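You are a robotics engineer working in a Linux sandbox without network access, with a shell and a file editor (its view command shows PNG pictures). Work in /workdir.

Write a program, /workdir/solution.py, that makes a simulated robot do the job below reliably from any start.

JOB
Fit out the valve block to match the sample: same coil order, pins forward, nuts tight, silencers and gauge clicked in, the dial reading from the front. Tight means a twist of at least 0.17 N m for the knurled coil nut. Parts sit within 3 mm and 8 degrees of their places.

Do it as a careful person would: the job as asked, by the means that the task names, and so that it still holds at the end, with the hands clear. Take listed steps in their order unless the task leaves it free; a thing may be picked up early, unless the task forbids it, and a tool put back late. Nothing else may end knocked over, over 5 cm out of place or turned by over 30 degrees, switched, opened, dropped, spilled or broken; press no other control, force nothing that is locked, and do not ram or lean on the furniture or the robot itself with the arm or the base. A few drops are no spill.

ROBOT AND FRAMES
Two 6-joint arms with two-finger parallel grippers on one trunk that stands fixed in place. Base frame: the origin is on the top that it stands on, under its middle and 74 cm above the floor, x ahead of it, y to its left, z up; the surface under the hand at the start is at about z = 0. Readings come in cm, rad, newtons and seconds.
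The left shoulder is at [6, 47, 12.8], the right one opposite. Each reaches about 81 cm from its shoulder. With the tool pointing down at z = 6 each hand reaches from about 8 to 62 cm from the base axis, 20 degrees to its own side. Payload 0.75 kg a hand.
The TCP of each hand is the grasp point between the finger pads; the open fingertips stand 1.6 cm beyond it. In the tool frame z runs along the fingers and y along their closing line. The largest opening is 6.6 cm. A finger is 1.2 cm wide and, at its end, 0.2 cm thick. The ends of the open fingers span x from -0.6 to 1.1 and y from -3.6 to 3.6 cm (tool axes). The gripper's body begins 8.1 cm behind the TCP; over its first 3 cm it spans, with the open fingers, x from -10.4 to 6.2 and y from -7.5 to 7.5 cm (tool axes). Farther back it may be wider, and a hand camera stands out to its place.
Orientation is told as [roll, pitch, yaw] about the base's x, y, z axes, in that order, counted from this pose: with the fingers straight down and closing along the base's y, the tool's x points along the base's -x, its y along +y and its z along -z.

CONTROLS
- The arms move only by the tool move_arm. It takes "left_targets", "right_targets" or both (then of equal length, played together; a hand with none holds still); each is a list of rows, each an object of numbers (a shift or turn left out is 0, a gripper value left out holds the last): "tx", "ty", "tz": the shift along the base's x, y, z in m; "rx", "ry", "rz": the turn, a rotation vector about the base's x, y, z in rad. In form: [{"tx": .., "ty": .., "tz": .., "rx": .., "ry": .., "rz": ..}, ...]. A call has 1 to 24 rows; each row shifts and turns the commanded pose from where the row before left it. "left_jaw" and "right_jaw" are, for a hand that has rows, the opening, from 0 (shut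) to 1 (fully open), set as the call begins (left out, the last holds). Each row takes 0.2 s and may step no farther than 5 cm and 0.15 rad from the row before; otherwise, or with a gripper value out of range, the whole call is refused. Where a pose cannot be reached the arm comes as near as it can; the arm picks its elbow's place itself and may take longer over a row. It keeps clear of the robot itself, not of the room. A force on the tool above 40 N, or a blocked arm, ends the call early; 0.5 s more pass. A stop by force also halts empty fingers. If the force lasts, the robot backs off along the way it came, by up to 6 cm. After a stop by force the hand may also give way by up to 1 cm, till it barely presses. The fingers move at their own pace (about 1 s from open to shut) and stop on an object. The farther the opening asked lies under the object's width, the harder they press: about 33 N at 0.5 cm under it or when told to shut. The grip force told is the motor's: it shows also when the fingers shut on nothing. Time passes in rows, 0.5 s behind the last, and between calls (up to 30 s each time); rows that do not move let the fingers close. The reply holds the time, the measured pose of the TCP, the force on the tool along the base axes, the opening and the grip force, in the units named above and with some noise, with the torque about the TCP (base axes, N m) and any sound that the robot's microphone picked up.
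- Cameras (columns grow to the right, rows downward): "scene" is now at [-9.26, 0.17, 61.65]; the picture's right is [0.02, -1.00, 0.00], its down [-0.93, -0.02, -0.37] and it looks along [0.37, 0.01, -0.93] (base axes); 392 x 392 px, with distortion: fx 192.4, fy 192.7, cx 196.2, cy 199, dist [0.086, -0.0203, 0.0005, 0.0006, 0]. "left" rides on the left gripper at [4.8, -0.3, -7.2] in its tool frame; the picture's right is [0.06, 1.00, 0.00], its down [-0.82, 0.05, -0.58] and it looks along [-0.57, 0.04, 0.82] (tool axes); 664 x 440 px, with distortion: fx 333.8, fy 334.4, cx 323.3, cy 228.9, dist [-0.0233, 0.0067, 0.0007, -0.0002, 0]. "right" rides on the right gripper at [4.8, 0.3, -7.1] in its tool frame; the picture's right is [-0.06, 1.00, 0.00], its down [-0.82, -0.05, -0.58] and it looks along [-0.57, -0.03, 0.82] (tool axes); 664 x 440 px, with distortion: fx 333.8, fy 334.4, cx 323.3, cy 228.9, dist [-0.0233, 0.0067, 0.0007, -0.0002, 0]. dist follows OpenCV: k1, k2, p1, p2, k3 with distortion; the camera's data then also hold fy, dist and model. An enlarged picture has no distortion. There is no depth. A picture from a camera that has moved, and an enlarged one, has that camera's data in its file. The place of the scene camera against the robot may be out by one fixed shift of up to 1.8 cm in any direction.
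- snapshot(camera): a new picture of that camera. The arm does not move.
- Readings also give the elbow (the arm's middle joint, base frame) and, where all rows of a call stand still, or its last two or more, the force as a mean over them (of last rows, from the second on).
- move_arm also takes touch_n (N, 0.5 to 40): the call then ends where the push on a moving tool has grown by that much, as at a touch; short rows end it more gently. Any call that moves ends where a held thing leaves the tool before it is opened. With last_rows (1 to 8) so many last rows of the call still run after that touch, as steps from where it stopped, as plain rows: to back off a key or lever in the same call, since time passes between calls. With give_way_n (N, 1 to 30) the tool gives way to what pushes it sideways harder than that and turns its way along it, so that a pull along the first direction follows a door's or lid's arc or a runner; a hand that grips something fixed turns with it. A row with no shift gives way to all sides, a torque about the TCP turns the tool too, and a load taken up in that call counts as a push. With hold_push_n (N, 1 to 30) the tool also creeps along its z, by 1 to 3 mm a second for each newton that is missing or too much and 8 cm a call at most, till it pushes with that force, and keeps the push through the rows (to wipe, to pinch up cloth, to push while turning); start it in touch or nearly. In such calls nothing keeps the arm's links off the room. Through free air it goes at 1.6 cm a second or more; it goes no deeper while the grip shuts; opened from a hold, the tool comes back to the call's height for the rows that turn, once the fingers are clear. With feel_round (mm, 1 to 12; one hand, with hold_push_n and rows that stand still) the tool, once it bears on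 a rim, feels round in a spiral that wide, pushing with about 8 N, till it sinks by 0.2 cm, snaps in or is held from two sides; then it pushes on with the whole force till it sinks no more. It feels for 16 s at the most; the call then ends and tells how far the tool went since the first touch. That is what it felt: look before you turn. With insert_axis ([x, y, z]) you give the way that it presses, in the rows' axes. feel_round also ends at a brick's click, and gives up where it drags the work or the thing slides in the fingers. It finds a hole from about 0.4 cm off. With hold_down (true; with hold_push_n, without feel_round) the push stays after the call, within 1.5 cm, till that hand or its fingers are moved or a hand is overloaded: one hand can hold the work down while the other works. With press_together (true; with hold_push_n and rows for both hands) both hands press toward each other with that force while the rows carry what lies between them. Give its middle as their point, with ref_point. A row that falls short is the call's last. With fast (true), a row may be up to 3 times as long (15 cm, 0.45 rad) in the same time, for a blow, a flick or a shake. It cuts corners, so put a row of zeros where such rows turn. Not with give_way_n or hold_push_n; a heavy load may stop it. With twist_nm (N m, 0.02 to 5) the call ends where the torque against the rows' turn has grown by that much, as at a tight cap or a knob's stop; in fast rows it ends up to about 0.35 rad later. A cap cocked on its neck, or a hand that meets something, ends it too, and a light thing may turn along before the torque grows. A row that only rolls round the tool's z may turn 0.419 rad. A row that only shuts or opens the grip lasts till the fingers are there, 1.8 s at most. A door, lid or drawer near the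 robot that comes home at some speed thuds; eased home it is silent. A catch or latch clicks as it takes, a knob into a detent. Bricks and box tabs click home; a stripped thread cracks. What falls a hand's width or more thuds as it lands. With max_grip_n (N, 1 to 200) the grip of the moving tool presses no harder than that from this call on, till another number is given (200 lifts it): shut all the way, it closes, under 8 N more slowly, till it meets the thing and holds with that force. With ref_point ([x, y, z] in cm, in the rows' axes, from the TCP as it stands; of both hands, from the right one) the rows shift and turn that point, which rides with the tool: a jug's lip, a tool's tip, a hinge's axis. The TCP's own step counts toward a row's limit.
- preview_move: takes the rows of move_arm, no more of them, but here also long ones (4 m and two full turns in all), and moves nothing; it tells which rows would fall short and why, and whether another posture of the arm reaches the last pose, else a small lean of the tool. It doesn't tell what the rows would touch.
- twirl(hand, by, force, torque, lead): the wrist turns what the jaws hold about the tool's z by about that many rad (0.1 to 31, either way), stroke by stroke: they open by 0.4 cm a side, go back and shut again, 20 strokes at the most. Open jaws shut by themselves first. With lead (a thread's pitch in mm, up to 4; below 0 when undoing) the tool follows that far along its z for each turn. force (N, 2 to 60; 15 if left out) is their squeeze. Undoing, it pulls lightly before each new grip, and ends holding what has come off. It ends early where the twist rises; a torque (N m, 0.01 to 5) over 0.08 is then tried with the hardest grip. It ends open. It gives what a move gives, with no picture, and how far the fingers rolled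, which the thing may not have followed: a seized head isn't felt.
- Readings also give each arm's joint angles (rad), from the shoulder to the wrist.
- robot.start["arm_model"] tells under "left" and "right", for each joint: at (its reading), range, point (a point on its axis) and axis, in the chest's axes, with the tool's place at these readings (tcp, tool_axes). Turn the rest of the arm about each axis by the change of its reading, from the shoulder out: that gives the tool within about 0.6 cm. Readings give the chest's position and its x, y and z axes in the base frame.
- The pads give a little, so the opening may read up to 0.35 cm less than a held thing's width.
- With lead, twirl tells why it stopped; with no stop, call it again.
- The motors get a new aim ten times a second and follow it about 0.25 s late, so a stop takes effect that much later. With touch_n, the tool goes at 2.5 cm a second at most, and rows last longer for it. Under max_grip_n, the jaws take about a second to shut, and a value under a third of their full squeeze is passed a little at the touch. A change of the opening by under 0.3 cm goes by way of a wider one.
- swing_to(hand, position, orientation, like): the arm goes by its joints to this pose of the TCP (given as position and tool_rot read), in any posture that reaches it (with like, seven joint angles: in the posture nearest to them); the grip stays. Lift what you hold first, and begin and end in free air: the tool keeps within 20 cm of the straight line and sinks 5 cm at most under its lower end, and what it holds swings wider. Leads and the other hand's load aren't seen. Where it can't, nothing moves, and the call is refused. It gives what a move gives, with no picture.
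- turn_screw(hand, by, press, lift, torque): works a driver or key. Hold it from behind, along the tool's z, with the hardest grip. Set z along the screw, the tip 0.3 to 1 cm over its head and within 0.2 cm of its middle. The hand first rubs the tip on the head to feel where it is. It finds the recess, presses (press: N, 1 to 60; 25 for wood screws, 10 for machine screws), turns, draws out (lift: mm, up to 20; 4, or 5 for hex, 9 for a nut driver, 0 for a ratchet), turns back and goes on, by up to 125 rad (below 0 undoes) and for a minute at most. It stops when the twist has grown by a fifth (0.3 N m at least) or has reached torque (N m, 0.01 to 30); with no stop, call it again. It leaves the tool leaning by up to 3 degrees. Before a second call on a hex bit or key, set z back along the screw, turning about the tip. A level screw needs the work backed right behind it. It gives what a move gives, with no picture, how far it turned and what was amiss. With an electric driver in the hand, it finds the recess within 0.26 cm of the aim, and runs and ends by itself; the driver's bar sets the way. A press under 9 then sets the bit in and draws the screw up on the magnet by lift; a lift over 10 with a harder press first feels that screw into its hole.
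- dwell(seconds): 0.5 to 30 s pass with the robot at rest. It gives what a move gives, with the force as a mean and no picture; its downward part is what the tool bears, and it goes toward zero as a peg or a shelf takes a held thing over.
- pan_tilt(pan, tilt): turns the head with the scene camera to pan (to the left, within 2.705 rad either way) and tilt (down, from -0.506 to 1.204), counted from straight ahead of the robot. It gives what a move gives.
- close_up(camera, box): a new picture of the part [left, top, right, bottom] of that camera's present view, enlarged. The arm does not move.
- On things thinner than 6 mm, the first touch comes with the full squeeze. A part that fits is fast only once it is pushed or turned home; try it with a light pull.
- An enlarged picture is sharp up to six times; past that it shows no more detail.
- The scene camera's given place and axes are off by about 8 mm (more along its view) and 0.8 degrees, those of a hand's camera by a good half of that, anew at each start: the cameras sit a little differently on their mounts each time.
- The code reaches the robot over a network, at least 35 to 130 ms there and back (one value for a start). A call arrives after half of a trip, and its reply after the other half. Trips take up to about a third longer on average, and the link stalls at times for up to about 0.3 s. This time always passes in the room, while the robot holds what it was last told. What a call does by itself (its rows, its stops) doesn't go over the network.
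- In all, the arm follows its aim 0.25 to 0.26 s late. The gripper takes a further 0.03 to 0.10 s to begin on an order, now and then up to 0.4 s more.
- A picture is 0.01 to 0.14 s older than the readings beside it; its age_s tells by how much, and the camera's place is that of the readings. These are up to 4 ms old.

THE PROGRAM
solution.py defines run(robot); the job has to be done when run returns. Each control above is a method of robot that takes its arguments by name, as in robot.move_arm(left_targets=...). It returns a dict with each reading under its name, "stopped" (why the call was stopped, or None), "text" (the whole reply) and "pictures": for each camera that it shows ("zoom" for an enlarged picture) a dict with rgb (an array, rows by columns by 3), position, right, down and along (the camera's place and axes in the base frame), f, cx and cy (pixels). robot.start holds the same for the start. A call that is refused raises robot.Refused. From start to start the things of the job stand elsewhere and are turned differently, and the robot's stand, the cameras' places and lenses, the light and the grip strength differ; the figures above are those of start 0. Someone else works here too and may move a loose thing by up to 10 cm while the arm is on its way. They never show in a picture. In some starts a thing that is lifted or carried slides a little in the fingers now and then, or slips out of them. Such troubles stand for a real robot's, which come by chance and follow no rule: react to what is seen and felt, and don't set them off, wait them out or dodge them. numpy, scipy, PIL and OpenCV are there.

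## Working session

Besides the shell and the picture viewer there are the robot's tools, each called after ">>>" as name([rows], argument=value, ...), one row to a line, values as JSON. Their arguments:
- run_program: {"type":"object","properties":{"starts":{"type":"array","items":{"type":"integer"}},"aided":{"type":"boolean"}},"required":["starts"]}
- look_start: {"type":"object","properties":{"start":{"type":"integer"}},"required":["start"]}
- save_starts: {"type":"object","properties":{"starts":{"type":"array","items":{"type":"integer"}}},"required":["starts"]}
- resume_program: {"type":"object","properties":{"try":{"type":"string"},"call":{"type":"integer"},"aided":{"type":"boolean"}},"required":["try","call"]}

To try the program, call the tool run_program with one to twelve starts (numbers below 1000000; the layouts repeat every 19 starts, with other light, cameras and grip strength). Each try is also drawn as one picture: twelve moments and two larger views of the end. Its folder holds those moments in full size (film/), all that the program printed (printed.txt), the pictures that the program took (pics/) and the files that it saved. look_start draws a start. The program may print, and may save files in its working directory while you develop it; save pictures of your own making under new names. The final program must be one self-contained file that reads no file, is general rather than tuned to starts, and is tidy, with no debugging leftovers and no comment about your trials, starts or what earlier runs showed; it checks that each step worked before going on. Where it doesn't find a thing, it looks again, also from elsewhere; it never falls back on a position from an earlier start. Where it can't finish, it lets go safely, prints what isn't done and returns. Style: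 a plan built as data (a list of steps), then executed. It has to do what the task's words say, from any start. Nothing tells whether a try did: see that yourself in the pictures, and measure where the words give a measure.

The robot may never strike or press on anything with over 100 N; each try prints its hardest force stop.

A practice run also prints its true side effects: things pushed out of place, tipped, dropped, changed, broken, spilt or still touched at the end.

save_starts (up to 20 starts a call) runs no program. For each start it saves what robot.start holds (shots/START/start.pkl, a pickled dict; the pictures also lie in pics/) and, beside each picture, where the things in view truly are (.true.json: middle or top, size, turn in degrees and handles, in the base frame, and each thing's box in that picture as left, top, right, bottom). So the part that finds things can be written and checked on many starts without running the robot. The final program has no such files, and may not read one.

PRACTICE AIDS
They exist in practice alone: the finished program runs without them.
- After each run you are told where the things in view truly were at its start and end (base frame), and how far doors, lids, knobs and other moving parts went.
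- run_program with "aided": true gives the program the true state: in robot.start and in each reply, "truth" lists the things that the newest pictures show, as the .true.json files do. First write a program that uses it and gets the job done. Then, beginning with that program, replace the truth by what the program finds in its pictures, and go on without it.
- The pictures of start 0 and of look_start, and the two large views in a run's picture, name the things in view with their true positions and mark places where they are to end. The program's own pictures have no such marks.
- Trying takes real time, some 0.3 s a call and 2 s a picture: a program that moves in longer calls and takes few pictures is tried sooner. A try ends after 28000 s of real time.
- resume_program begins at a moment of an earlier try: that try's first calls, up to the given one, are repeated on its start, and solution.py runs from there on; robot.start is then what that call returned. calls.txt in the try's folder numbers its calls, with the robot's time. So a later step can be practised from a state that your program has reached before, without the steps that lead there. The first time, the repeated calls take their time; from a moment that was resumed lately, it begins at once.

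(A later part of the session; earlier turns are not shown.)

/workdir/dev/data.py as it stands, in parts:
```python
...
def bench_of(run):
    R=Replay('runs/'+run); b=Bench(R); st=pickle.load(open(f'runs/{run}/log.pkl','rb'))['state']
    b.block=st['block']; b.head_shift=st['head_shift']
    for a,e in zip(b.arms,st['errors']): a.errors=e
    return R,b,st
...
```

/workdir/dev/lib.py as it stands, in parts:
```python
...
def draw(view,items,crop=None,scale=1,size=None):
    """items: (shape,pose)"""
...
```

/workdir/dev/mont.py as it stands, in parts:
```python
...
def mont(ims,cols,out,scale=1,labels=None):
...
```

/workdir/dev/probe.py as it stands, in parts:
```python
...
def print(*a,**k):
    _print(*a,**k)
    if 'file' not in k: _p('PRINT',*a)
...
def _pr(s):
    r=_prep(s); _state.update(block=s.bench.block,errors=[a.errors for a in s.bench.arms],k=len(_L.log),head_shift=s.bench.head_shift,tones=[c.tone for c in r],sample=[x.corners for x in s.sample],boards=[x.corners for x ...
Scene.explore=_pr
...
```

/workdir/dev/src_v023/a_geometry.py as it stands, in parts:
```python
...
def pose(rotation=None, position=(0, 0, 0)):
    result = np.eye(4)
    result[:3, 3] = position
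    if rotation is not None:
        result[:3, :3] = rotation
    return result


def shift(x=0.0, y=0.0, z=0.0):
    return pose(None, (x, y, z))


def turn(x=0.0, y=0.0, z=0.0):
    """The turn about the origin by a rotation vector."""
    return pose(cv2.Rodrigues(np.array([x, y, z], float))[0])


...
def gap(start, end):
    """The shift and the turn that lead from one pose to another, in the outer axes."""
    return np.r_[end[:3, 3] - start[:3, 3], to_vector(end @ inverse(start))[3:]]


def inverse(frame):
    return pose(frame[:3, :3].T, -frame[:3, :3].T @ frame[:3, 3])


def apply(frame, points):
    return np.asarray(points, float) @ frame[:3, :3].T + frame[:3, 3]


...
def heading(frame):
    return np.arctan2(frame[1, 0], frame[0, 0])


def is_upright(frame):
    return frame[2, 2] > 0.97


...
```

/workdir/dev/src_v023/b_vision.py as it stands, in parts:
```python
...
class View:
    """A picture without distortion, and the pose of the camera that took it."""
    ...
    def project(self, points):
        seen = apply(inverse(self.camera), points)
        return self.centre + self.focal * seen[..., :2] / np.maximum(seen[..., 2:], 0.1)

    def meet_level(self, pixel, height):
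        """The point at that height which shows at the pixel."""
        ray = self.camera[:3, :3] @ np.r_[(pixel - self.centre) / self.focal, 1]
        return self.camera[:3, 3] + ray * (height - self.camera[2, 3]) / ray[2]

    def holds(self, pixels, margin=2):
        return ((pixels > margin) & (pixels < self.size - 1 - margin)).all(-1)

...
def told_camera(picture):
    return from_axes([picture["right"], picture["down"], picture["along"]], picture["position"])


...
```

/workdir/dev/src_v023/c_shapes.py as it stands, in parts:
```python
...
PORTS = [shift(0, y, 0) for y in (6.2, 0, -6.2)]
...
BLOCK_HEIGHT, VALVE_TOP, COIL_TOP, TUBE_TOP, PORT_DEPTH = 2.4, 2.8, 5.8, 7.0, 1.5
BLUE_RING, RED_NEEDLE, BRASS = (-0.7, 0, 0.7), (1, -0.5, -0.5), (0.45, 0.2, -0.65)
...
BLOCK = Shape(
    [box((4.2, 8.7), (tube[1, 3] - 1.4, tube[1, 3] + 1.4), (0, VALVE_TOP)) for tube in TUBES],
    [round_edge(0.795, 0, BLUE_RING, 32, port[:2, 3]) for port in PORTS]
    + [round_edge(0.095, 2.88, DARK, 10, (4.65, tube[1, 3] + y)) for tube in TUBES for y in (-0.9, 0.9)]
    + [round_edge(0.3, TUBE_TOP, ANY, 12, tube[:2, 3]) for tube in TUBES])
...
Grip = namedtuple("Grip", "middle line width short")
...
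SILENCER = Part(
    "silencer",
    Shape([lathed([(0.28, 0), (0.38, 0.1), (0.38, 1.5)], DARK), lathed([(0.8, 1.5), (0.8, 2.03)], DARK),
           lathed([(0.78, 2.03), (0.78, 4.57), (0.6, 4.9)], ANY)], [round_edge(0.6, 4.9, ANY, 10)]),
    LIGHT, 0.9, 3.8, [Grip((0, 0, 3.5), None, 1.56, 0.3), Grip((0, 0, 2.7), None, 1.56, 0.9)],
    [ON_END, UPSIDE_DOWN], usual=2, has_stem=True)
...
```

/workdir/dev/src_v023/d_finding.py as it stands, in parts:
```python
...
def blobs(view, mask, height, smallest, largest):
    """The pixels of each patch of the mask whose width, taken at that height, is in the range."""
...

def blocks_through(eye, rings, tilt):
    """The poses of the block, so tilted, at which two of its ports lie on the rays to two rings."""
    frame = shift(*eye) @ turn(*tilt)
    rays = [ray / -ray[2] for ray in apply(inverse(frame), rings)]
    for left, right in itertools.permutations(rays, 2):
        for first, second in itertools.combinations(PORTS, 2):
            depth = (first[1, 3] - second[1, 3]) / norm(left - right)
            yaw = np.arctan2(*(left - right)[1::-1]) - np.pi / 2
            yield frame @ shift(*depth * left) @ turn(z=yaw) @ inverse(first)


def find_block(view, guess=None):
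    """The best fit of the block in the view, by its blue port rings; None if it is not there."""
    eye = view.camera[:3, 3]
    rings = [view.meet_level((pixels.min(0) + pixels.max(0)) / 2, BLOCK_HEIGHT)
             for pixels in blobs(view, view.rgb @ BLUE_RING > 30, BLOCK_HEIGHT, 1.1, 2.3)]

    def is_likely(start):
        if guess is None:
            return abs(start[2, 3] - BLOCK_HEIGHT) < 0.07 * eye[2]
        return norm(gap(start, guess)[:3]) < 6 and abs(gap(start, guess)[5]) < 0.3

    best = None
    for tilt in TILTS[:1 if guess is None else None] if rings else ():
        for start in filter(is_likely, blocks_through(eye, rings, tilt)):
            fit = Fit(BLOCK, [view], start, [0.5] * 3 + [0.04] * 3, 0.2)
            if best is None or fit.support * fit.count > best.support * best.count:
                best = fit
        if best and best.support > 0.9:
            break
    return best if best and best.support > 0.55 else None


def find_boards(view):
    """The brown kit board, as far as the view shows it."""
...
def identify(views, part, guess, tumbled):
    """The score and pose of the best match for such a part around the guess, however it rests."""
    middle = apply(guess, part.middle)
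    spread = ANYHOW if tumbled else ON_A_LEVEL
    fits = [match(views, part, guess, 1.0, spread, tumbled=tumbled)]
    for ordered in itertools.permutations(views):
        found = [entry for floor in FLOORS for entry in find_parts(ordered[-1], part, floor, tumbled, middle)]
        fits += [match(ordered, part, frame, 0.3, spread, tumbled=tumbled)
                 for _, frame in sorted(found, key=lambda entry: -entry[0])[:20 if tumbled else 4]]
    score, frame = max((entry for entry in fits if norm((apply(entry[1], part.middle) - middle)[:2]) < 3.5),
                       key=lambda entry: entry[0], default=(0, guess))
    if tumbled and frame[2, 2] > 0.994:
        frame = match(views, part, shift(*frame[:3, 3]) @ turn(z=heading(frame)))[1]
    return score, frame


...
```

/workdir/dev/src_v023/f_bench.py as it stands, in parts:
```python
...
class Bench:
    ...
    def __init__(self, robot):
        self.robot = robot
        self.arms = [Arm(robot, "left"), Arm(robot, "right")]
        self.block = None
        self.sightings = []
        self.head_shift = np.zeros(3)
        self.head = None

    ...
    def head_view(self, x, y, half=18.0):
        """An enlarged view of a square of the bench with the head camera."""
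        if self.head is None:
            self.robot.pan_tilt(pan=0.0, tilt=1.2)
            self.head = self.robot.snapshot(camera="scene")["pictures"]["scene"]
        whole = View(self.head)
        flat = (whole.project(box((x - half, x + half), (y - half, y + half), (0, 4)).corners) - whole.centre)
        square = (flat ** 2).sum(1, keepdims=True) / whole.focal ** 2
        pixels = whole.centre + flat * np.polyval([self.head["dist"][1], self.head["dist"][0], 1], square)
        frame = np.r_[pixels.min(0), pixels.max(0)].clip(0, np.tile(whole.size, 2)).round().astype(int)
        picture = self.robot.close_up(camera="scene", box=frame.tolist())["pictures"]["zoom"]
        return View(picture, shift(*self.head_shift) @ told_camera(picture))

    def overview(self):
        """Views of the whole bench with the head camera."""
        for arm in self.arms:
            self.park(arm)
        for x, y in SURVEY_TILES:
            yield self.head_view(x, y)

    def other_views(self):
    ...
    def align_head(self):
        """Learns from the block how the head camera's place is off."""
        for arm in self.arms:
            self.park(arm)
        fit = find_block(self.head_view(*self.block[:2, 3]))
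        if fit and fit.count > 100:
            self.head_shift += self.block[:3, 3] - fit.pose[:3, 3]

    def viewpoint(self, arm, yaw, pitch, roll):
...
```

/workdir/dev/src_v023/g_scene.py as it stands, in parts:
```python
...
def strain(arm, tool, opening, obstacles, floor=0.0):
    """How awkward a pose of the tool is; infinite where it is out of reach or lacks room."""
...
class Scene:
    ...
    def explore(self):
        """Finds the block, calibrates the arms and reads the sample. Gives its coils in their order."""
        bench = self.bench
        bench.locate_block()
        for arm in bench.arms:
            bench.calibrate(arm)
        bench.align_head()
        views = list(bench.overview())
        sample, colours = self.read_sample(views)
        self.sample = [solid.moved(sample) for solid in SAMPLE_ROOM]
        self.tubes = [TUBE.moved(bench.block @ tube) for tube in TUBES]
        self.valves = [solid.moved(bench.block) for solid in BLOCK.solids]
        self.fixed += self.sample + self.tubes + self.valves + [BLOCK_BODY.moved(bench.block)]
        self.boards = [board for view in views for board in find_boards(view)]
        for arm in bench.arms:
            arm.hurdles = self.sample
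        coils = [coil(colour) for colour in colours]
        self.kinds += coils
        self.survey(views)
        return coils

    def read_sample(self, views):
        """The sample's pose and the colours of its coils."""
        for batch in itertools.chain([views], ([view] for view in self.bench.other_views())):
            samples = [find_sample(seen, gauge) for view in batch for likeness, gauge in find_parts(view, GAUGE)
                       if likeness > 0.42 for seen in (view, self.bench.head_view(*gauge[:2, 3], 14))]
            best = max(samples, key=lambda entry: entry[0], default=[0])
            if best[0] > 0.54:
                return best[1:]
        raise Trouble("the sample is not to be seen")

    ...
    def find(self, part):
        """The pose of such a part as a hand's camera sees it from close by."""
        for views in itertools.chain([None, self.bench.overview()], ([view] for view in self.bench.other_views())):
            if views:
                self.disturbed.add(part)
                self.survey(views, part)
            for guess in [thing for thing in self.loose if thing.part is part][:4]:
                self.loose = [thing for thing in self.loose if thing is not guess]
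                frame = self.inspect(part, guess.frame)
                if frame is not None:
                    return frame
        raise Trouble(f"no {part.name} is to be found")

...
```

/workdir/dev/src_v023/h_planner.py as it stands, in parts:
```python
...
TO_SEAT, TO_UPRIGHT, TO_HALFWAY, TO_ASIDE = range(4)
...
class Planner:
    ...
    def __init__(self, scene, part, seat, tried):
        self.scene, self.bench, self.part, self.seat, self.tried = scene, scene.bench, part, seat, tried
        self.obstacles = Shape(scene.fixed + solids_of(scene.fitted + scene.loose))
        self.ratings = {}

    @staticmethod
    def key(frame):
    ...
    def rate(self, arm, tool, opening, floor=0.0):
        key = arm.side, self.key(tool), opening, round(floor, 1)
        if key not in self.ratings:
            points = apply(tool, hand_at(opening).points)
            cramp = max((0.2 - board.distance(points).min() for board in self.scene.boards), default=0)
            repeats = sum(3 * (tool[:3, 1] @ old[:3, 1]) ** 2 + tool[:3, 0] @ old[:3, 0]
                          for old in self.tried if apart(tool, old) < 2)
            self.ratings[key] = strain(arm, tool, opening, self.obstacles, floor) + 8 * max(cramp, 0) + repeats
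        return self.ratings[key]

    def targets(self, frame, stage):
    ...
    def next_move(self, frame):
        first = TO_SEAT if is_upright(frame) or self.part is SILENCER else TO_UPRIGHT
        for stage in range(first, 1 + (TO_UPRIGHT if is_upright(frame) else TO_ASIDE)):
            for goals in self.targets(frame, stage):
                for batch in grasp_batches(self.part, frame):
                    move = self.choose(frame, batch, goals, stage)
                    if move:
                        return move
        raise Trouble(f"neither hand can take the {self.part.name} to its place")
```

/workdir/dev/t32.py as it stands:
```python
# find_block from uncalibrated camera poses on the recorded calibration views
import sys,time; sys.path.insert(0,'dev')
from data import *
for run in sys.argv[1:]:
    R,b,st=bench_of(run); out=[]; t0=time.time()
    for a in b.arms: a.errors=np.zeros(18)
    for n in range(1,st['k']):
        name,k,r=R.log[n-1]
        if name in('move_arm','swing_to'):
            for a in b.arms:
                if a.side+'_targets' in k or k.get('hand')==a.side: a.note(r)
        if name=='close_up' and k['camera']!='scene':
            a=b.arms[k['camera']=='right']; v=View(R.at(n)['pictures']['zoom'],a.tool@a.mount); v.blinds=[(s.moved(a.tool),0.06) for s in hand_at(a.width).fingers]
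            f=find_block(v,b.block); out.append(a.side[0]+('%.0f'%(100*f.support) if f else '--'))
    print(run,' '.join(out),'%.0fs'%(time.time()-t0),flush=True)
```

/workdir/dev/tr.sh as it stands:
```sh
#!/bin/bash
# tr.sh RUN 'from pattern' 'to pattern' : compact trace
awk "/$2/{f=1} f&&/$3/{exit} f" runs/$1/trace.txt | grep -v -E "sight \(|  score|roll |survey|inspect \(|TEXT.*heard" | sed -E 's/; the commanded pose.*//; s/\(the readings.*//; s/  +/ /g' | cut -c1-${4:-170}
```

View /workdir/v/a.png

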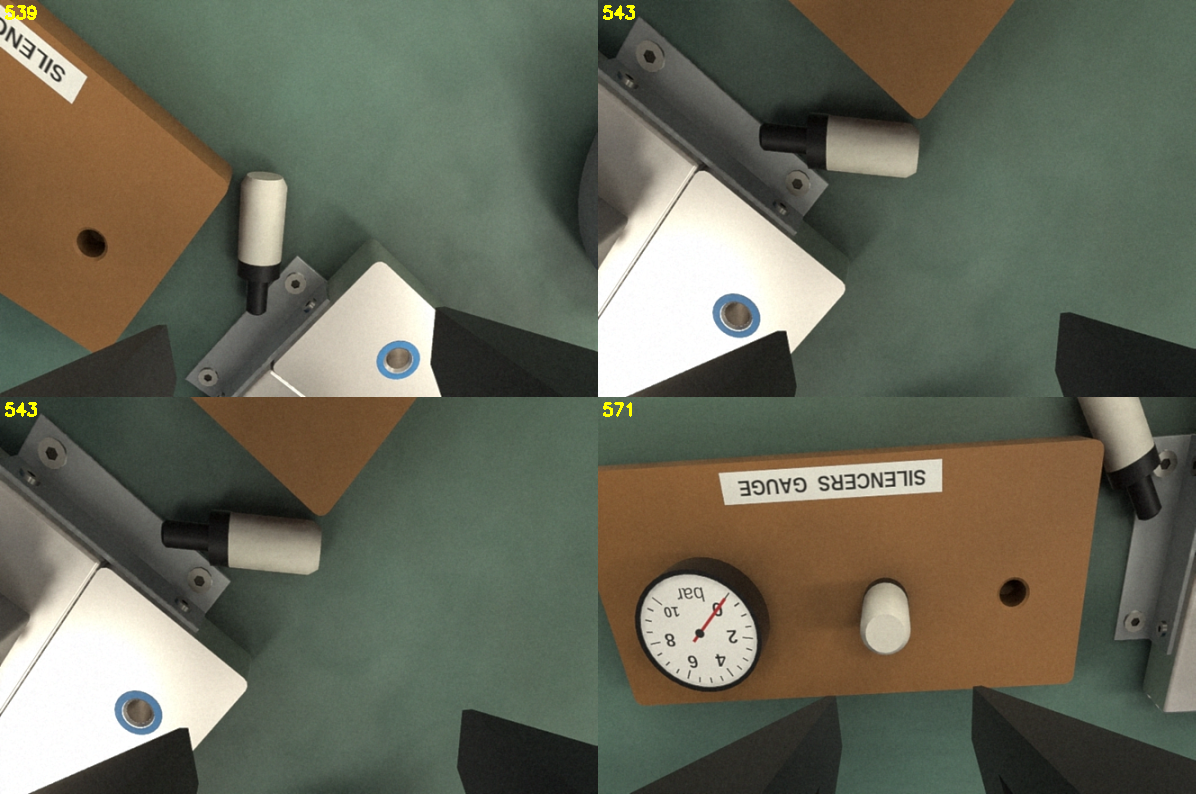

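```bash
cd /workdir; bash dev/tr.sh 023_start107 'perform .right silencer' 'perform .gauge' 200; ls -d runs/*start12 runs/*start31; for r in runs/*start12; do echo $r; grep -n "next_move\|PRINT" $r/trace.txt | tail -12 | cut -c1-200; done
cat > dev/t35.py <<'E'
# head alignment: survey errors against the truth
import sys,pickle,json,re; sys.path.insert(0,'dev')
from data import *
for run in sys.argv[1:]:
    R,b,st=bench_of(run)
    heads=[n for n in range(1,st['k']+1) if R.log[n-1][0]=='close_up' and R.log[n-1][1]['camera']=='scene']
    last=max(n for n in range(1,st['k']) if R.log[n-1][0]=='close_up' and R.log[n-1][1]['camera']!='scene')
    heads=[n for n in heads if n>last]
    pic=R.at(heads[0])['pictures']['zoom']; v=View(pic); f=find_block(v)
    print(run,'sup %.2f'%f.support,(gap(f.pose,b.block)*[1,1,1,57.3,57.3,57.3]).round(2),st['head_shift'].round(2))
E
python dev/t35.py $(ls runs | grep '^023')
```

```text
600 perform (right silencer in) cpu 164
608 identify silencer 2 True 0.77 [ 14.51 -8.75 0.88 110.53 29.08 -110.89] up [-1. 0. 0.]
609 next_move ([ 14.51 -8.75 0.88 110.53 29.08 -110.89]) -> (right, w1.56, [ -1. -0. 4.51 0. -54.86 -0. ], [12.13 -4.13 0.9 0. 0. 44.88], 0)
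628 load silencer like 0.72 swung 0.72 held [-3.11 -0.01 -3.43 0.14 54.67 0.52] change [ 0.04 0.02 -0.05 -0.25 -0.29 0.35]
628 aim [ 0.06 0.02 0. -0.02 -0.15 0.01]
632 push to z 6.12 off [0.04 0.1 0.59] F [ 0. -4.9 9.9] w 1.44
634 load silencer like 0.73 swung 0.74 held [-3.14 -0. -3.4 0.26 55. 0.46] change [ 0.02 0.01 -0.03 -0.08 0.33 0.11]
634 aim [ 0.07 0.01 -0.01 -0.01 -0.13 0.12]
642 push to z 6.11 off [0.05 0.15 0.64] F [-1.2 -4.4 8.7] w 1.44
643 push to z 5.81 off [0.14 0.24 0.86] F [-1.7 -4.4 10.1] w 1.44
645 load silencer like 0.63 swung 0.77 held [-3.34 -0. -3.03 0.44 65.36 0.32] change [ 0.2 0. -0.36 -0.06 10.36 0.16]
645 aim [ 0.06 0.02 -0.01 -0.02 -0.17 0.06]
652 push to z 5.89 off [0.01 0. 0.03] F [ 0. -0.9 3.4] w 1.44
653 push to z 5.19 off [0.03 0.04 0.17] F [-0.1 -1. 3.9] w 1.44
654 push to z 4.94 off [0.1 0.09 0.28] F [1.5 1.3 4.6] w 1.44
667 identify silencer 2 True 0.80 [12.15 -4.16 1. -0.03 -0.19 -0.12] up [ 0. -0. 1.]
667 confirm 0.00 [0. 0. 0. 0. 0. 0.]
runs/008_start12
runs/015_start12
runs/016_start12
runs/021_start12
runs/008_start12
runs/015_start12
20:141 PRINT middle coil on: the coil does not sit right
36:208 PRINT right coil on: neither hand can take the coil to its place
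43:245 PRINT right coil on: neither hand can take the coil to its place
50:282 PRINT right coil on: neither hand can take the coil to its place
57:319 PRINT right coil on: neither hand can take the coil to its place
127:560 PRINT left silencer in: the silencer is not where it was
135:583 PRINT left silencer in: the silencer is not where it was
151:668 PRINT left silencer in: the silencer is not where it was
165:725 PRINT left silencer in: the silencer has not clicked in
194:808 PRINT Not done: right coil on, right nut on, right nut tight, left silencer in
195:808 PRINT calls 808 real 1754 cpu 283
runs/016_start12
25:146   next_move (coil, [ 6.32 25.74 0.96 0.02 0.16 3.77]) -> (left, [-0. 0. 2.4 0. -0. 0. ], [18.73 2.04 5.2 0. 0. -0.17])
37:176   next_move (coil, [ 6.08 30.55 0.96 0.01 -0.11 19.67]) -> (left, [ 0. -0. 2.4 0. -0. 180.01], [18.72 -3.16 5.2 0. 0. -0.17])
50:210   next_move (nut, [ 0.17 30.55 0.92 -0.21 0.05 0.62]) -> (left, [ 0. 0. 1.9 -0. -0. -112.51], [ 18.75 7.24 8.2 0. 0. 112.33])
81:321   next_move (nut, [ 1.54 23.43 1.05 0.08 0.94 -1.72]) -> (left, [ 0. 0. 1.9 -0. -0. -90.01], [18.73 2.04 8.2 0. 0. 89.83])
106:413   next_move (nut, [ 2.85 18.28 0.85 -2.22 0.44 6.92]) -> (left, [ 0. 0. 1.9 -0. -0. -112.51], [ 18.72 -3.16 8.2 0. 0. 112.33])
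133:514   next_move (silencer, [ 14.72 -8.9 0.79 107.06 35.22 -106.02]) -> (right, [ -0.8 -0. 4.36 0.04 -55.01 0.08], [12.11 -4.14 0.9 0. 0. 44.83])
137:522 PRINT left silencer in: the right arm was stopped: stopped in row 5 (right hand): the force on the tool passed its limit at 40 N (the readings are from after the stop); the commanded pose is n
142:541   next_move (silencer, [ 16.43 -17.7 0.75 0.04 0.04 2.13]) -> (right, [-0. -0. 3.8 0. -0. 67.5], [12.15 8.26 0.9 0. 0. 67.33])
156:570   next_move (silencer, [ 14.44 -8.79 0.88 116.93 23.32 -112.84]) -> (right, [ -0.8 0. 4.36 -0.08 -55.01 -0.15], [12.11 -4.14 0.9 0. 0. 44.83])
177:624   next_move (gauge, [ 16.42 -23.88 0.72 -0.43 -0.49 -3.13]) -> (right, [-0. -0. 4. 0. -0. 45.], [12.13 2.06 0.9 0. 0. -0.17])
189:650 PRINT Done.
190:650 PRINT calls 650 real 1935 cpu 185
runs/021_start12
173:502   next_move ([27.35 22.24 0.12 -0.68 0.86 -0.08]) -> (left, w2.35, [ 0. -0. 1.9 0. -0. 180.01], [ 18.68 -3.16 8.2 0. 0. 179.89], 0)
214:616   next_move ([ 14.67 -8.9 0.82 108.19 35.48 -105.08]) -> (right, w1.56, [ -1.03 -0. 4.48 0. -56.73 0. ], [12.07 -4.14 0.9 0. 0. 44.88], 1)
217:622 PRINT left silencer in: something is in the way to the silencer
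223:645   next_move ([ 14.56 -8.75 0.8 106.92 35.14 -106.02]) -> (right, w1.56, [ -1.01 0. 4.5 -0. -55.54 -0. ], [12.07 -4.14 0.9 0. 0. 44.88], 1)
239:684   next_move ([12.07 -4.16 1.01 -0.08 0.07 -0. ]) -> (left, w1.56, [ 0. 0. 3.8 -0. -0. -135.01], [12.1 8.26 0.9 0. 0. 89.88], 0)
259:726   next_move ([ 17.12 -18.52 0.72 0.04 -0.09 -0. ]) -> (right, w1.56, [-0. -0. 3.8 0. -0. 67.5], [ 12.07 -4.14 0.9 0. 0. -22.63], 0)
267:739 PRINT DROP right silencer in [13.29 -6.26 14.72]
268:740 PRINT right silencer in: induced drop
273:750   next_move ([13.26 -6.24 2.35 -0.14 0.09 -0. ]) -> (right, w1.56, [-0. -0. 3.8 0. -0. 67.5], [ 12.07 -4.14 0.9 0. 0. -22.63], 0)
294:792   next_move ([ 16.55 -24.4 0.71 -0.07 0.06 -5.5 ]) -> (right, w4.00, [-0. -0. 3.7 0. -0. 45. ], [12.09 2.06 0.9 0. 0. -0.12], 0)
314:829 PRINT Done.
315:829 PRINT calls 829 real 2243 cpu 294
023_start100 sup 0.85 [ 0.17 -0.61  0.18 -0.95  3.62 -0.44] [ 0.17 -0.61  0.18]
023_start101 sup 0.86 [ 2.85 -0.05  1.04 -0.3   0.81  0.17] [ 2.85 -0.05  1.04]
023_start104 sup 0.86 [ 0.65  1.23 -1.03 -0.03  1.18 -0.16] [ 0.65  1.23 -1.03]ls: cannot access 'runs/*start31': No such file or directory
grep: runs/008_start12/trace.txt: No such file or directory
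Traceback (most recent call last):
  File "/workdir/dev/t35.py", line 10, in <module>
    print(run,'sup %.2f'%f.support,(gap(f.pose,b.block)*[1,1,1,57.3,57.3,57.3]).round(2),st['head_shift'].round(2))
                         ^^^^^^^^^
AttributeError: 'NoneType' object has no attribute 'support'
```

```bash
cd /workdir; cat > dev/t35.py <<'E'
# head alignment
import sys,pickle,json,re; sys.path.insert(0,'dev')
from data import *
ims=[];lab=[]
for run in sys.argv[1:]:
    R,b,st=bench_of(run)
    heads=[n for n in range(1,st['k']+1) if R.log[n-1][0]=='close_up' and R.log[n-1][1]['camera']=='scene']
    last=max(n for n in range(1,st['k']) if R.log[n-1][0]=='close_up' and R.log[n-1][1]['camera']!='scene')
    first=[n for n in heads if n<last]
    heads=[n for n in heads if n>last]
    pic=R.at(heads[0])['pictures']['zoom']; v=View(pic); f=find_block(v)
    if f is None: print(run,None,len(first),v.size); ims.append(draw(v,[(BLOCK,b.block)])); lab.append(run); continue
    print(run,'sup %.2f'%f.support,f.count,len(first),(gap(f.pose,b.block)*[1,1,1,57.3,57.3,57.3]).round(2),st['head_shift'].round(2))
if ims: mont(ims,2,'v/a.png',1,lab)
E
python dev/t35.py $(ls runs | grep '^02[23]')
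```

```text
022_start19 sup 0.86 192 1 [ 1.18 -0.01 -0.14  0.69  3.48  0.18] [ 1.18 -0.01 -0.14]
022_start20 sup 0.88 192 1 [ 0.02 -0.12  0.93  0.    1.52  1.15] [ 0.02 -0.12  0.93]
022_start21 sup 0.85 192 1 [ 0.41 -1.25 -0.44 -0.42  3.83 -1.59] [ 0.41 -1.25 -0.44]
022_start22 sup 0.87 192 1 [-0.32  0.15  0.26 -0.    1.56  0.76] [-0.32  0.15  0.26]
022_start23 sup 0.87 192 1 [ 0.34 -1.25  1.48 -0.72  5.78 -1.14] [ 0.34 -1.25  1.48]
022_start24 sup 0.86 192 1 [-0.18 -0.95  0.46 -0.3   2.46 -0.32] [-0.18 -0.95  0.46]
022_start25 sup 0.84 192 1 [-0.39  0.59 -0.53 -0.23  2.08  0.72] [-0.39  0.59 -0.53]
022_start26 sup 0.86 192 1 [-0.19  1.09  1.38 -0.6   0.54 -1.12] [-0.19  1.09  1.38]
022_start27 sup 0.88 192 1 [ 0.82  0.95 -1.05 -0.47  1.19 -0.39] [ 0.82  0.95 -1.05]
022_start28 sup 0.88 192 1 [-2.04 -0.87 -0.32  0.23  1.84 -3.61] [-2.04 -0.87 -0.32]
022_start34 sup 0.87 192 1 [ 1.51 -0.05 -0.42  0.14  2.7   1.23] [ 1.51 -0.05 -0.42]
022_start35 sup 0.96 192 1 [-1.93 -1.05  0.78  0.15  0.08  0.45] [-1.93 -1.05  0.78]
023_start100 sup 0.85 192 1 [ 0.17 -0.61  0.18 -0.95  3.62 -0.44] [ 0.17 -0.61  0.18]
023_start101 sup 0.86 192 1 [ 2.85 -0.05  1.04 -0.3   0.81  0.17] [ 2.85 -0.05  1.04]
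023_start104 sup 0.86 192 1 [ 0.65  1.23 -1.03 -0.03  1.18 -0.16] [ 0.65  1.23 -1.03]
023_start107 None 1 [392 392]
023_start108 sup 0.86 192 1 [-0.27  1.52 -0.21  0.71  2.    0.13] [-0.27  1.52 -0.21]
023_start109 sup 0.89 192 1 [-0.67 -1.01 -0.28 -0.51  1.29  0.61] [-0.67 -1.01 -0.28]
023_start110 sup 0.86 192 1 [-0.34  0.86 -0.09  1.93  3.67  1.28] [-0.34  0.86 -0.09]
023_start111 sup 1.00 192 1 [ 1.19  0.4  -1.53  0.57  0.14 -0.18] [ 1.19  0.4  -1.53]
023_start112 sup 0.83 192 1 [-0.5  -1.68 -0.68  1.17  3.74  0.08] [-0.5  -1.68 -0.68]
023_start113 sup 0.86 192 1 [ 0.89 -0.08 -1.87  0.14  1.41  0.21] [ 0.89 -0.08 -1.87]
023_start123 sup 0.86 192 1 [ 2.7   0.89 -1.09  0.25  0.6  -0.47] [ 2.7   0.89 -1.09]
023_start130 sup 1.00 192 1 [-1.96  0.02 -0.35 -0.71  0.04 -0.75] [-1.96  0.02 -0.35]
```

View /workdir/v/a.png

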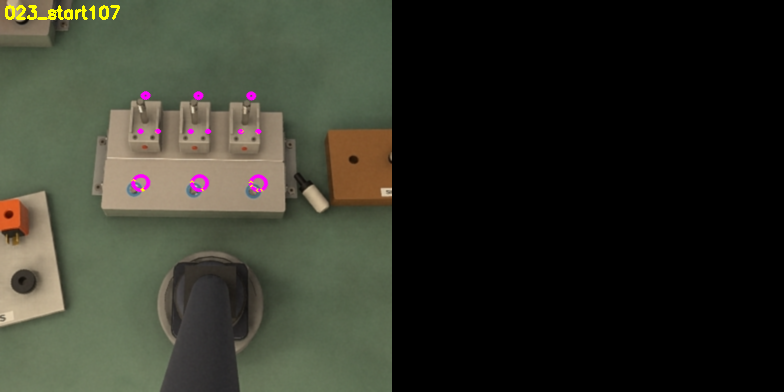

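```bash
cd /workdir; cat > dev/t36.py <<'E'
import sys,pickle,json,re; sys.path.insert(0,'dev')
from data import *
out=[]
for run in sys.argv[1:]:
    R,b,st=bench_of(run)
    for n in range(1,st['k']+1):
        name,k,r=R.log[n-1]
        if name=='close_up' and k['camera']=='scene':
            pic=R.at(n)['pictures']['zoom']; v=View(pic)
            if v.holds(v.project(apply(b.block,[p[:3,3] for p in PORTS])),15).all(): out.append((run,n,pic,b.block,st['head_shift']))
pickle.dump(out,open('/tmp/heads.pkl','wb'))
last=None
for run,n,pic,block,hs in out:
    v=View(pic); L=v.rgb@BLUE_RING; px=v.project(apply(block,(0,0,0))-hs).astype(int)
    w=L[px[1]-14:px[1]+14,px[0]-14:px[0]+14]
    f=find_block(v)
    if run!=last: print('\n'+run,end=' ')
    last=run
    print('[%d max %.0f base %.0f bench %.0f %s]'%(n,w.max(),np.median(w),np.median(L),'%.2f'%f.support if f else 'NONE'),end=' ')
E
python dev/t36.py $(ls runs | grep '^02[123]')
```

```text
021_start0 [7 max 71 base -12 bench 7 0.87] [76 max 72 base -12 bench 7 0.88] [77 max 76 base -12 bench 7 0.87] 
021_start12 [7 max 67 base -8 bench 9 0.84] [80 max 63 base -9 bench 8 0.87] [81 max 67 base -9 bench 9 0.85] [84 max 58 base -9 bench 8 0.87] 
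021_start15 [7 max 46 base -21 bench -3 0.84] [65 max 48 base -21 bench -2 0.86] [66 max 48 base -21 bench -3 0.85] 
021_start16 [7 max 37 base 0 bench 3 0.77] [73 max 36 base 0 bench 3 NONE] [74 max 35 base 0 bench 3 1.00] 
021_start17 [7 max 56 base -13 bench 4 0.87] [71 max 60 base -13 bench 4 0.85] [72 max 58 base -13 bench 4 0.83] 
021_start18 [7 max 70 base -8 bench 11 0.85] [77 max 65 base -8 bench 11 0.88] [78 max 70 base -7 bench 12 0.85] [81 max 59 base -8 bench 11 0.87] 
021_start4 [7 max 65 base -6 bench 8 0.85] [68 max 65 base -7 bench 8 0.85] [69 max 66 base -7 bench 8 0.86] 
021_start7 [7 max 39 base -28 bench -5 0.86] [78 max 38 base -28 bench -6 0.87] [79 max 42 base -28 bench -4 0.86] [82 max 33 base -29 bench -8 NONE] 
022_start19 [7 max 48 base -20 bench -1 0.85] [75 max 47 base -20 bench -1 0.86] [76 max 51 base -20 bench -1 0.85] 
022_start20 [7 max 57 base -18 bench 2 0.88] [72 max 58 base -18 bench 2 0.88] [73 max 60 base -18 bench 2 0.87] 
022_start21 [7 max 61 base -27 bench -4 0.86] [59 max 62 base -27 bench -4 0.85] [60 max 60 base -27 bench -3 0.84] 
022_start22 [7 max 72 base 4 bench 16 0.87] [75 max 70 base 4 bench 15 0.87] [76 max 74 base 4 bench 17 0.85] [79 max 64 base 3 bench 16 0.97] 
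022_start23 [7 max 52 base -17 bench 1 0.87] [65 max 55 base -17 bench 2 0.87] [66 max 54 base -17 bench 2 0.86] 
022_start24 [7 max 67 base -13 bench 6 0.85] [62 max 69 base -13 bench 6 0.86] [63 max 67 base -13 bench 6 0.86] 
022_start25 [7 max 72 base 0 bench 13 0.84] [72 max 70 base 0 bench 12 0.84] [73 max 75 base 0 bench 13 0.86] [76 max 67 base 0 bench 13 0.60] 
022_start26 [7 max 74 base -8 bench 11 0.88] [80 max 71 base -8 bench 10 0.86] [81 max 76 base -8 bench 11 0.86] [84 max 64 base -8 bench 10 0.88] 
022_start27 [7 max 69 base -10 bench 9 0.88] [76 max 67 base -10 bench 9 0.88] [77 max 73 base -10 bench 10 0.88] [80 max 58 base -10 bench 8 0.65] 
022_start28 [7 max 69 base 6 bench 16 0.88] [67 max 67 base 6 bench 15 0.88] [68 max 71 base 6 bench 16 0.88] Traceback (most recent call last):
  File "/workdir/dev/t36.py", line 19, in <module>
    print('[%d max %.0f base %.0f bench %.0f %s]'%(n,w.max(),np.median(w),np.median(L),'%.2f'%f.support if f else 'NONE'),end=' ')
                                                     ~~~~~^^
    return umr_maximum(a, axis, None, out, keepdims, initial, where)
ValueError: zero-size array to reduction operation maximum which has no identity
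```

```bash
cd /workdir; python - <<'E'
from dev.sub import *
sub(D,'''def blocks_through(eye''','''def find_rings(view):
    """The points at the block's height where the view shows something like a blue port ring."""
    scale = view.scale(view.meet_level(view.size / 2, BLOCK_HEIGHT))
    blue = view.rgb @ np.float32(BLUE_RING)
    blue -= cv2.GaussianBlur(blue, (0, 0), 1.5 * scale)
    mask = blue > np.maximum(12, 0.42 * cv2.dilate(blue, np.ones((int(2 * scale) | 1,) * 2)))
    return [view.meet_level((pixels.min(0) + pixels.max(0)) / 2, BLOCK_HEIGHT)
            for pixels in blobs(view, mask, BLOCK_HEIGHT, 1.1, 2.3)]


def blocks_through(eye''')
sub(D,'''    eye = view.camera[:3, 3]
    rings = [view.meet_level((pixels.min(0) + pixels.max(0)) / 2, BLOCK_HEIGHT)
             for pixels in blobs(view, view.rgb @ BLUE_RING > 30, BLOCK_HEIGHT, 1.1, 2.3)]

''','''    eye, rings = view.camera[:3, 3], find_rings(view)

''')
E
sed -i 's/15).all()/25).all()/; s/-hs).astype/-hs).clip(15,370).astype/' dev/t36.py; python dev/t36.py $(ls runs | grep '^02[123]') | sed -E 's/ max ([0-9-]+) base [0-9-]+ bench [0-9-]+//g'; (python dev/t32.py 022_start{19,20,21,22,23,24} 023_start{104,107,108,109,110,111} > /tmp/o1 &  python dev/t32.py 022_start{25,26,27,28,34,35} 023_start{112,113,123,130,100,101} > /tmp/o2; wait); cat /tmp/o1 /tmp/o2
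```

```text
021_start0 [7 0.86] [76 0.88] [77 0.87] 
021_start12 [7 0.85] [80 0.91] [81 0.85] [84 0.87] 
021_start15 [7 0.84] [65 0.86] [66 0.85] 
021_start16 [7 1.00] [73 1.00] [74 1.00] 
021_start17 [7 0.87] [71 0.84] [72 0.83] 
021_start18 [7 0.85] [77 0.88] [78 0.86] [81 0.86] 
021_start4 [7 0.85] [68 0.84] [69 0.86] 
021_start7 [7 0.85] [78 0.88] [79 0.86] [82 0.87] 
022_start19 [7 0.85] [75 0.87] [76 0.86] 
022_start20 [7 0.86] [72 0.88] [73 0.87] 
022_start21 [7 0.86] [59 0.86] [60 0.85] 
022_start22 [7 0.86] [75 0.87] [76 0.86] [79 0.96] 
022_start23 [7 0.86] [65 0.87] [66 0.85] 
022_start24 [7 0.85] [62 0.86] [63 0.86] 
022_start25 [7 0.84] [72 0.84] [73 0.86] 
022_start26 [7 0.88] [80 0.86] [81 0.86] [84 0.88] 
022_start27 [7 0.88] [76 0.88] [77 0.88] 
022_start28 [7 0.88] [67 0.88] [68 0.87] [71 0.58] 
022_start34 [7 0.88] [67 0.87] [68 0.86] 
022_start35 [7 0.94] [75 0.96] [76 0.94] 
023_start100 [7 0.85] [75 0.85] [76 0.87] 
023_start101 [7 0.86] [75 0.86] [76 0.85] 
023_start104 [7 0.88] [75 0.86] [76 0.88] 
023_start107 [7 0.86] [79 0.86] [80 0.85] [83 0.88] 
023_start108 [7 0.85] [79 0.86] [80 0.86] 
023_start109 [7 0.88] [74 0.89] [75 0.88] 
023_start110 [7 0.86] [76 0.86] [77 0.86] 
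023_start111 [7 1.00] [78 1.00] [79 1.00] 
023_start112 [7 0.86] [76 0.83] [77 0.84] 
023_start113 [7 0.86] [77 0.84] [78 0.85] [81 0.91] 
023_start123 [7 0.87] [74 0.86] [75 0.85] 
023_start130 [7 0.99] [75 1.00] [76 0.99] 022_start19 l96 l97 l99 l98 l94 l97 l100 l99 l98 l98 r99 r99 r100 r99 r100 r99 r97 r97 r99 r100 3s
022_start20 l97 l99 l99 l99 l99 l98 l100 l94 l98 l96 r99 r99 r100 r99 r100 r99 r100 r98 r99 6s
022_start21 l99 l100 l97 l98 l98 l98 l99 l96 l100 r97 r97 r97 r100 r99 r100 3s
022_start22 l98 l89 l94 l95 l96 l91 l100 l99 l99 l90 r99 r99 r99 r100 r97 r96 r97 r93 9s
022_start23 l98 l100 l100 l100 l89 l97 l99 l100 l98 l98 r97 r100 r99 r98 r91 r98 r98 7s
022_start24 l99 l99 l96 l99 l97 l97 l100 l99 l97 l99 r99 r100 r98 r100 r97 r100 3s
023_start104 l95 l94 l96 l100 l99 l97 l99 l99 l94 l95 r98 r100 r100 r98 r100 r100 r99 r100 r96 r100 5s
023_start107 l99 l99 l96 l99 l100 l96 l100 l100 l98 l100 r94 r92 r100 r99 r96 r93 r97 r98 r100 r95 4s
023_start108 l98 l94 l90 l96 l100 l94 l99 l99 l96 l95 r98 r91 r99 r99 r100 r90 r98 r98 r100 r98 6s
023_start109 l98 l97 l99 l98 l98 l99 l100 l99 l99 l99 r98 r97 r100 r99 r100 r99 r98 r98 r99 r100 3s
023_start110 l99 l95 l98 l99 l99 l95 l100 l99 l98 l97 r95 r93 r99 r99 r100 r94 r98 r97 r100 r95 4s
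023_start111 l97 l97 l99 l99 l99 l98 l99 l92 l99 l90 r96 r95 r98 r96 r99 r98 r97 r97 r83 14s
022_start25 l93 l97 l89 l98 l99 l98 l98 l100 l98 l100 r96 r95 r100 r98 r100 r99 r99 r96 r99 7s
022_start26 l88 l91 l97 l89 l92 l95 l99 l99 l91 l86 r99 r99 r100 r98 r100 r99 r97 r98 r99 14s
022_start27 l95 l91 l94 l97 l99 l90 l100 l100 l95 l96 r99 r100 r100 r100 r100 r99 r97 r97 r100 4s
022_start28 l94 l95 l95 l99 l99 l96 l99 l99 l94 l97 r99 r97 r94 r80 r97 r88 11s
022_start34 l99 l99 l99 l99 l97 l99 l96 l100 r98 r99 r100 r99 r100 r97 r96 r98 r100 r95 4s
022_start35 l97 l98 l100 l100 l99 l99 l97 l100 l100 l96 r93 r84 r96 r96 r99 r94 r87 r97 r76 5s
023_start112 l98 l91 l92 l99 l99 l92 l99 l98 l98 l95 r90 r94 r100 r99 r100 r99 r99 r98 r98 r99 3s
023_start113 l98 l98 l98 l96 l99 l99 l100 l100 l96 l99 r97 r98 r100 r99 r100 r98 r98 r98 r99 r100 3s
023_start123 l97 l98 l96 l98 l100 l99 l100 l100 l98 l99 r99 r99 r99 r99 r100 r100 r99 r99 r94 r100 4s
023_start130 l94 l92 l85 l99 l98 l97 l94 l97 l100 l88 r89 r91 r93 r99 r99 r96 r96 r97 r87 15s
023_start100 l96 l95 l92 l98 l99 l93 l100 l92 l99 l95 r99 r99 r100 r99 r100 r99 r98 r99 r100 r100 3s
023_start101 l98 l94 l97 l97 l100 l94 l100 l98 l92 l98 r98 r98 r100 r99 r100 r99 r99 r99 r100 r99 3s
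```

```bash
cd /workdir; python - <<'E'
from dev.sub import *
# head alignment with yaw
sub(F,"self.head_shift = np.zeros(3)","self.head_error = np.eye(4)")
sub(F,"shift(*self.head_shift) @ told_camera(picture)","self.head_error @ told_camera(picture)")
sub(F,'''        fit = find_block(self.head_view(*self.block[:2, 3]))
        if fit and fit.count > 100:
            self.head_shift += self.block[:3, 3] - fit.pose[:3, 3]
''','''        for half in (18, 14, 22):
            fit = find_block(self.head_view(*self.block[:2, 3], half))
            if fit and fit.count > 100 and fit.support > 0.75:
                self.head_error = self.block @ inverse(levelled(fit.pose))
                return
''')
sub(A,'''def is_upright(frame):''','''def levelled(frame):
    return shift(*frame[:3, 3]) @ turn(z=heading(frame))


def is_upright(frame):''')
sub(D,"shift(*frame[:3, 3]) @ turn(z=heading(frame)))[1]","levelled(frame))[1]")
# boards renewed with each overview
sub(G,"        views = list(bench.overview())\n","        views = list(self.overview())\n")
sub(G,"        self.boards = [board for view in views for board in find_boards(view)]\n","")
sub(G,'''    def read_sample(self''','''    def overview(self):
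        """Views of the whole bench with the head camera. Notes where the kit board lies."""
        views = list(self.bench.overview())
        self.boards = [board for view in views for board in find_boards(view)]
        yield from views

    def read_sample(self''')
sub(G,"[None, self.bench.overview()]","[None, self.overview()]")
# planner: clear of the boards first
sub(H,"        self.ratings = {}\n","        self.ratings = {}\n        self.most_cramp = 0.0\n")
sub(H,'''            self.ratings[key] = strain(arm, tool, opening, self.obstacles, floor) + 8 * max(cramp, 0) + repeats
        return self.ratings[key]
''','''            self.ratings[key] = strain(arm, tool, opening, self.obstacles, floor) + repeats, max(cramp, 0)
        rating, cramp = self.ratings[key]
        return rating + 8 * cramp if cramp <= self.most_cramp else np.inf
''')
sub(H,'''        first = TO_SEAT if is_upright(frame) or self.part is SILENCER else TO_UPRIGHT
        for stage in range(first, 1 + (TO_UPRIGHT if is_upright(frame) else TO_ASIDE)):
            for goals''','''        """The move that gets the part farthest. The fingers brush the kit board only as a last resort."""
        first = TO_SEAT if is_upright(frame) or self.part is SILENCER else TO_UPRIGHT
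        stages = range(first, 1 + (TO_UPRIGHT if is_upright(frame) else TO_ASIDE))
        for most_cramp, stage in itertools.product((0.0, np.inf), stages):
            self.most_cramp = most_cramp
            for goals''')
sub(C,"[Grip((0, 0, 3.5), None, 1.56, 0.3), Grip((0, 0, 2.7), None, 1.56, 0.9)],","[Grip((0, 0, height), None, 1.56, short) for height, short in ((3.5, 0.3), (2.7, 0.9), (1.9, 1.5))],")
E
sed -i "s/head_shift=s.bench.head_shift/head_error=s.bench.head_error/" dev/probe.py
sed -i "s/b.head_shift=st\['head_shift'\]/b.head_error=st['head_error'] if 'head_error' in st else shift(*st['head_shift'])/" dev/data.py
grep -n "1.9, 1.5" -B3 -A2 src/c_shapes.py; cat dev/t28.py; cat dev/exp_drop.py
```

```text
118-    "silencer",
119-    Shape([lathed([(0.28, 0), (0.38, 0.1), (0.38, 1.5)], DARK), lathed([(0.8, 1.5), (0.8, 2.03)], DARK),
120-           lathed([(0.78, 2.03), (0.78, 4.57), (0.6, 4.9)], ANY)], [round_edge(0.6, 4.9, ANY, 10)]),
121:    LIGHT, 0.9, 3.8, [Grip((0, 0, height), None, 1.56, short) for height, short in ((3.5, 0.3), (2.7, 0.9), (1.9, 1.5))],
122-    [ON_END, UPSIDE_DOWN], usual=2, has_stem=True)
123-GAUGE = Part(
# planner sequences for tumbled parts, without previews
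import sys,pickle,time; sys.path.insert(0,'dev')
from data import *
run=sys.argv[1]; R,b,st=bench_of(run); b.can_go=lambda arm,*tools: all(map(arm.reaches,tools))
sc=Scene(b); sc.fixed+=[TUBE.moved(b.block@t) for t in TUBES]+[s.moved(b.block) for s in [BLOCK_BODY,*BLOCK.solids]]
C=coil(np.array([200,80,40.])); rng=np.random.default_rng(1); D=np.array([1,1,1,57.3,57.3,57.3])
tilt=lambda f:np.degrees(np.arccos(np.clip(f[2,2],-1,1)))
cases=[(C,np.eye(4)),(C,ON_END),(C,turn(x=np.pi/2)),(C,UPSIDE_DOWN),(C,turn(y=2.7)),(NUT,np.eye(4)),(NUT,ON_END),(NUT,UPSIDE_DOWN),(SILENCER,ON_END),(SILENCER,turn(y=2.07)),(SILENCER,UPSIDE_DOWN),(GAUGE,np.eye(4)),(GAUGE,ON_END),(GAUGE,UPSIDE_DOWN),(GAUGE,turn(y=.955))]
for part,lie in cases:
    sc.fitted=[Thing(C,b.block@s) for s in COIL_SEATS[:1 if part is C else 3]]
    if part.has_stem: sc.fitted+=[Thing(NUT,b.block@s) for s in NUT_SEATS]+[Thing(SILENCER,b.block@s) for s in PORT_SEATS[:1 if part is SILENCER else 3:2]]
    seat=b.block@(COIL_SEATS[2] if part is C else NUT_SEATS[2] if part is NUT else PORT_SEATS[2] if part is SILENCER else PORT_SEATS[1])
    f=shift(rng.uniform(10,30),(-1 if part.has_stem else 1)*rng.uniform(17,27),0)@turn(z=rng.uniform(-3,3))@part.resting(lie); out=[]; t0=time.time(); f0=f
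    for k in range(5):
        try: m=Planner(sc,part,seat,[]).next_move(f)
        except Trouble as t: out.append('FAIL'); break
        out.append('%s w%.1f s%.2f take%.0f put%.0f ->tilt%.0f @%s'%(m.arm.side[0],m.grip.width,apply(inverse(m.grasp),m.grip.middle)[2],180-tilt(f@m.grasp),180-tilt(m.goal@m.grasp),tilt(m.goal),apply(inverse(b.block)@m.goal,part.middle)[:2].round())); f=m.goal
        if m.stage==0: break
    print(part.name,'tilt %.0f'%tilt(f0),f0[:2,3].round(),'%.0fs'%(time.time()-t0),' | '.join(out),flush=True)

_put=Job.put; _pf=Job.perform; _DR={}
def _perform(s,step):
    if not _DR:
        rng=np.random.default_rng(int(abs(s.bench.block[0,3])*10000)); names=[x.name for x in make_plan([None]*3)]
        _DR.update(rng=rng,todo={names[rng.integers(0,3)],names[rng.integers(3,6)],names[rng.choice([6,7,8,8])]})
    _DR['now']=step.name
    return _pf(s,step)
def _dput(s,goal):
    if _DR['now'] in _DR['todo']:
        _DR['todo'].remove(_DR['now']); arm=s.load.arm; rng=_DR['rng']; u=rng.uniform(-0.2,1.05)
        if u>0:
            over=shift(z=s.entry(goal)+2.2)@goal@inverse(s.load.held); over=shift(z=max(TRAVEL_HEIGHT-over[2,3],0))@over
            s.bench.make_way(arm)
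            path=[j for leg in arm.route(arm.read,arm.joints_for(over)) for j in leg]
            arm.follow(path[:max(1,int(u*len(path)))])
        at=arm.tool[:3,3]; arm.grip(arm.opening); print('DROP',_DR['now'],at); arm.grip(0)
        raise Stopped('induced drop')
    return _put(s,goal)
Job.put=_dput; Job.perform=_perform
```

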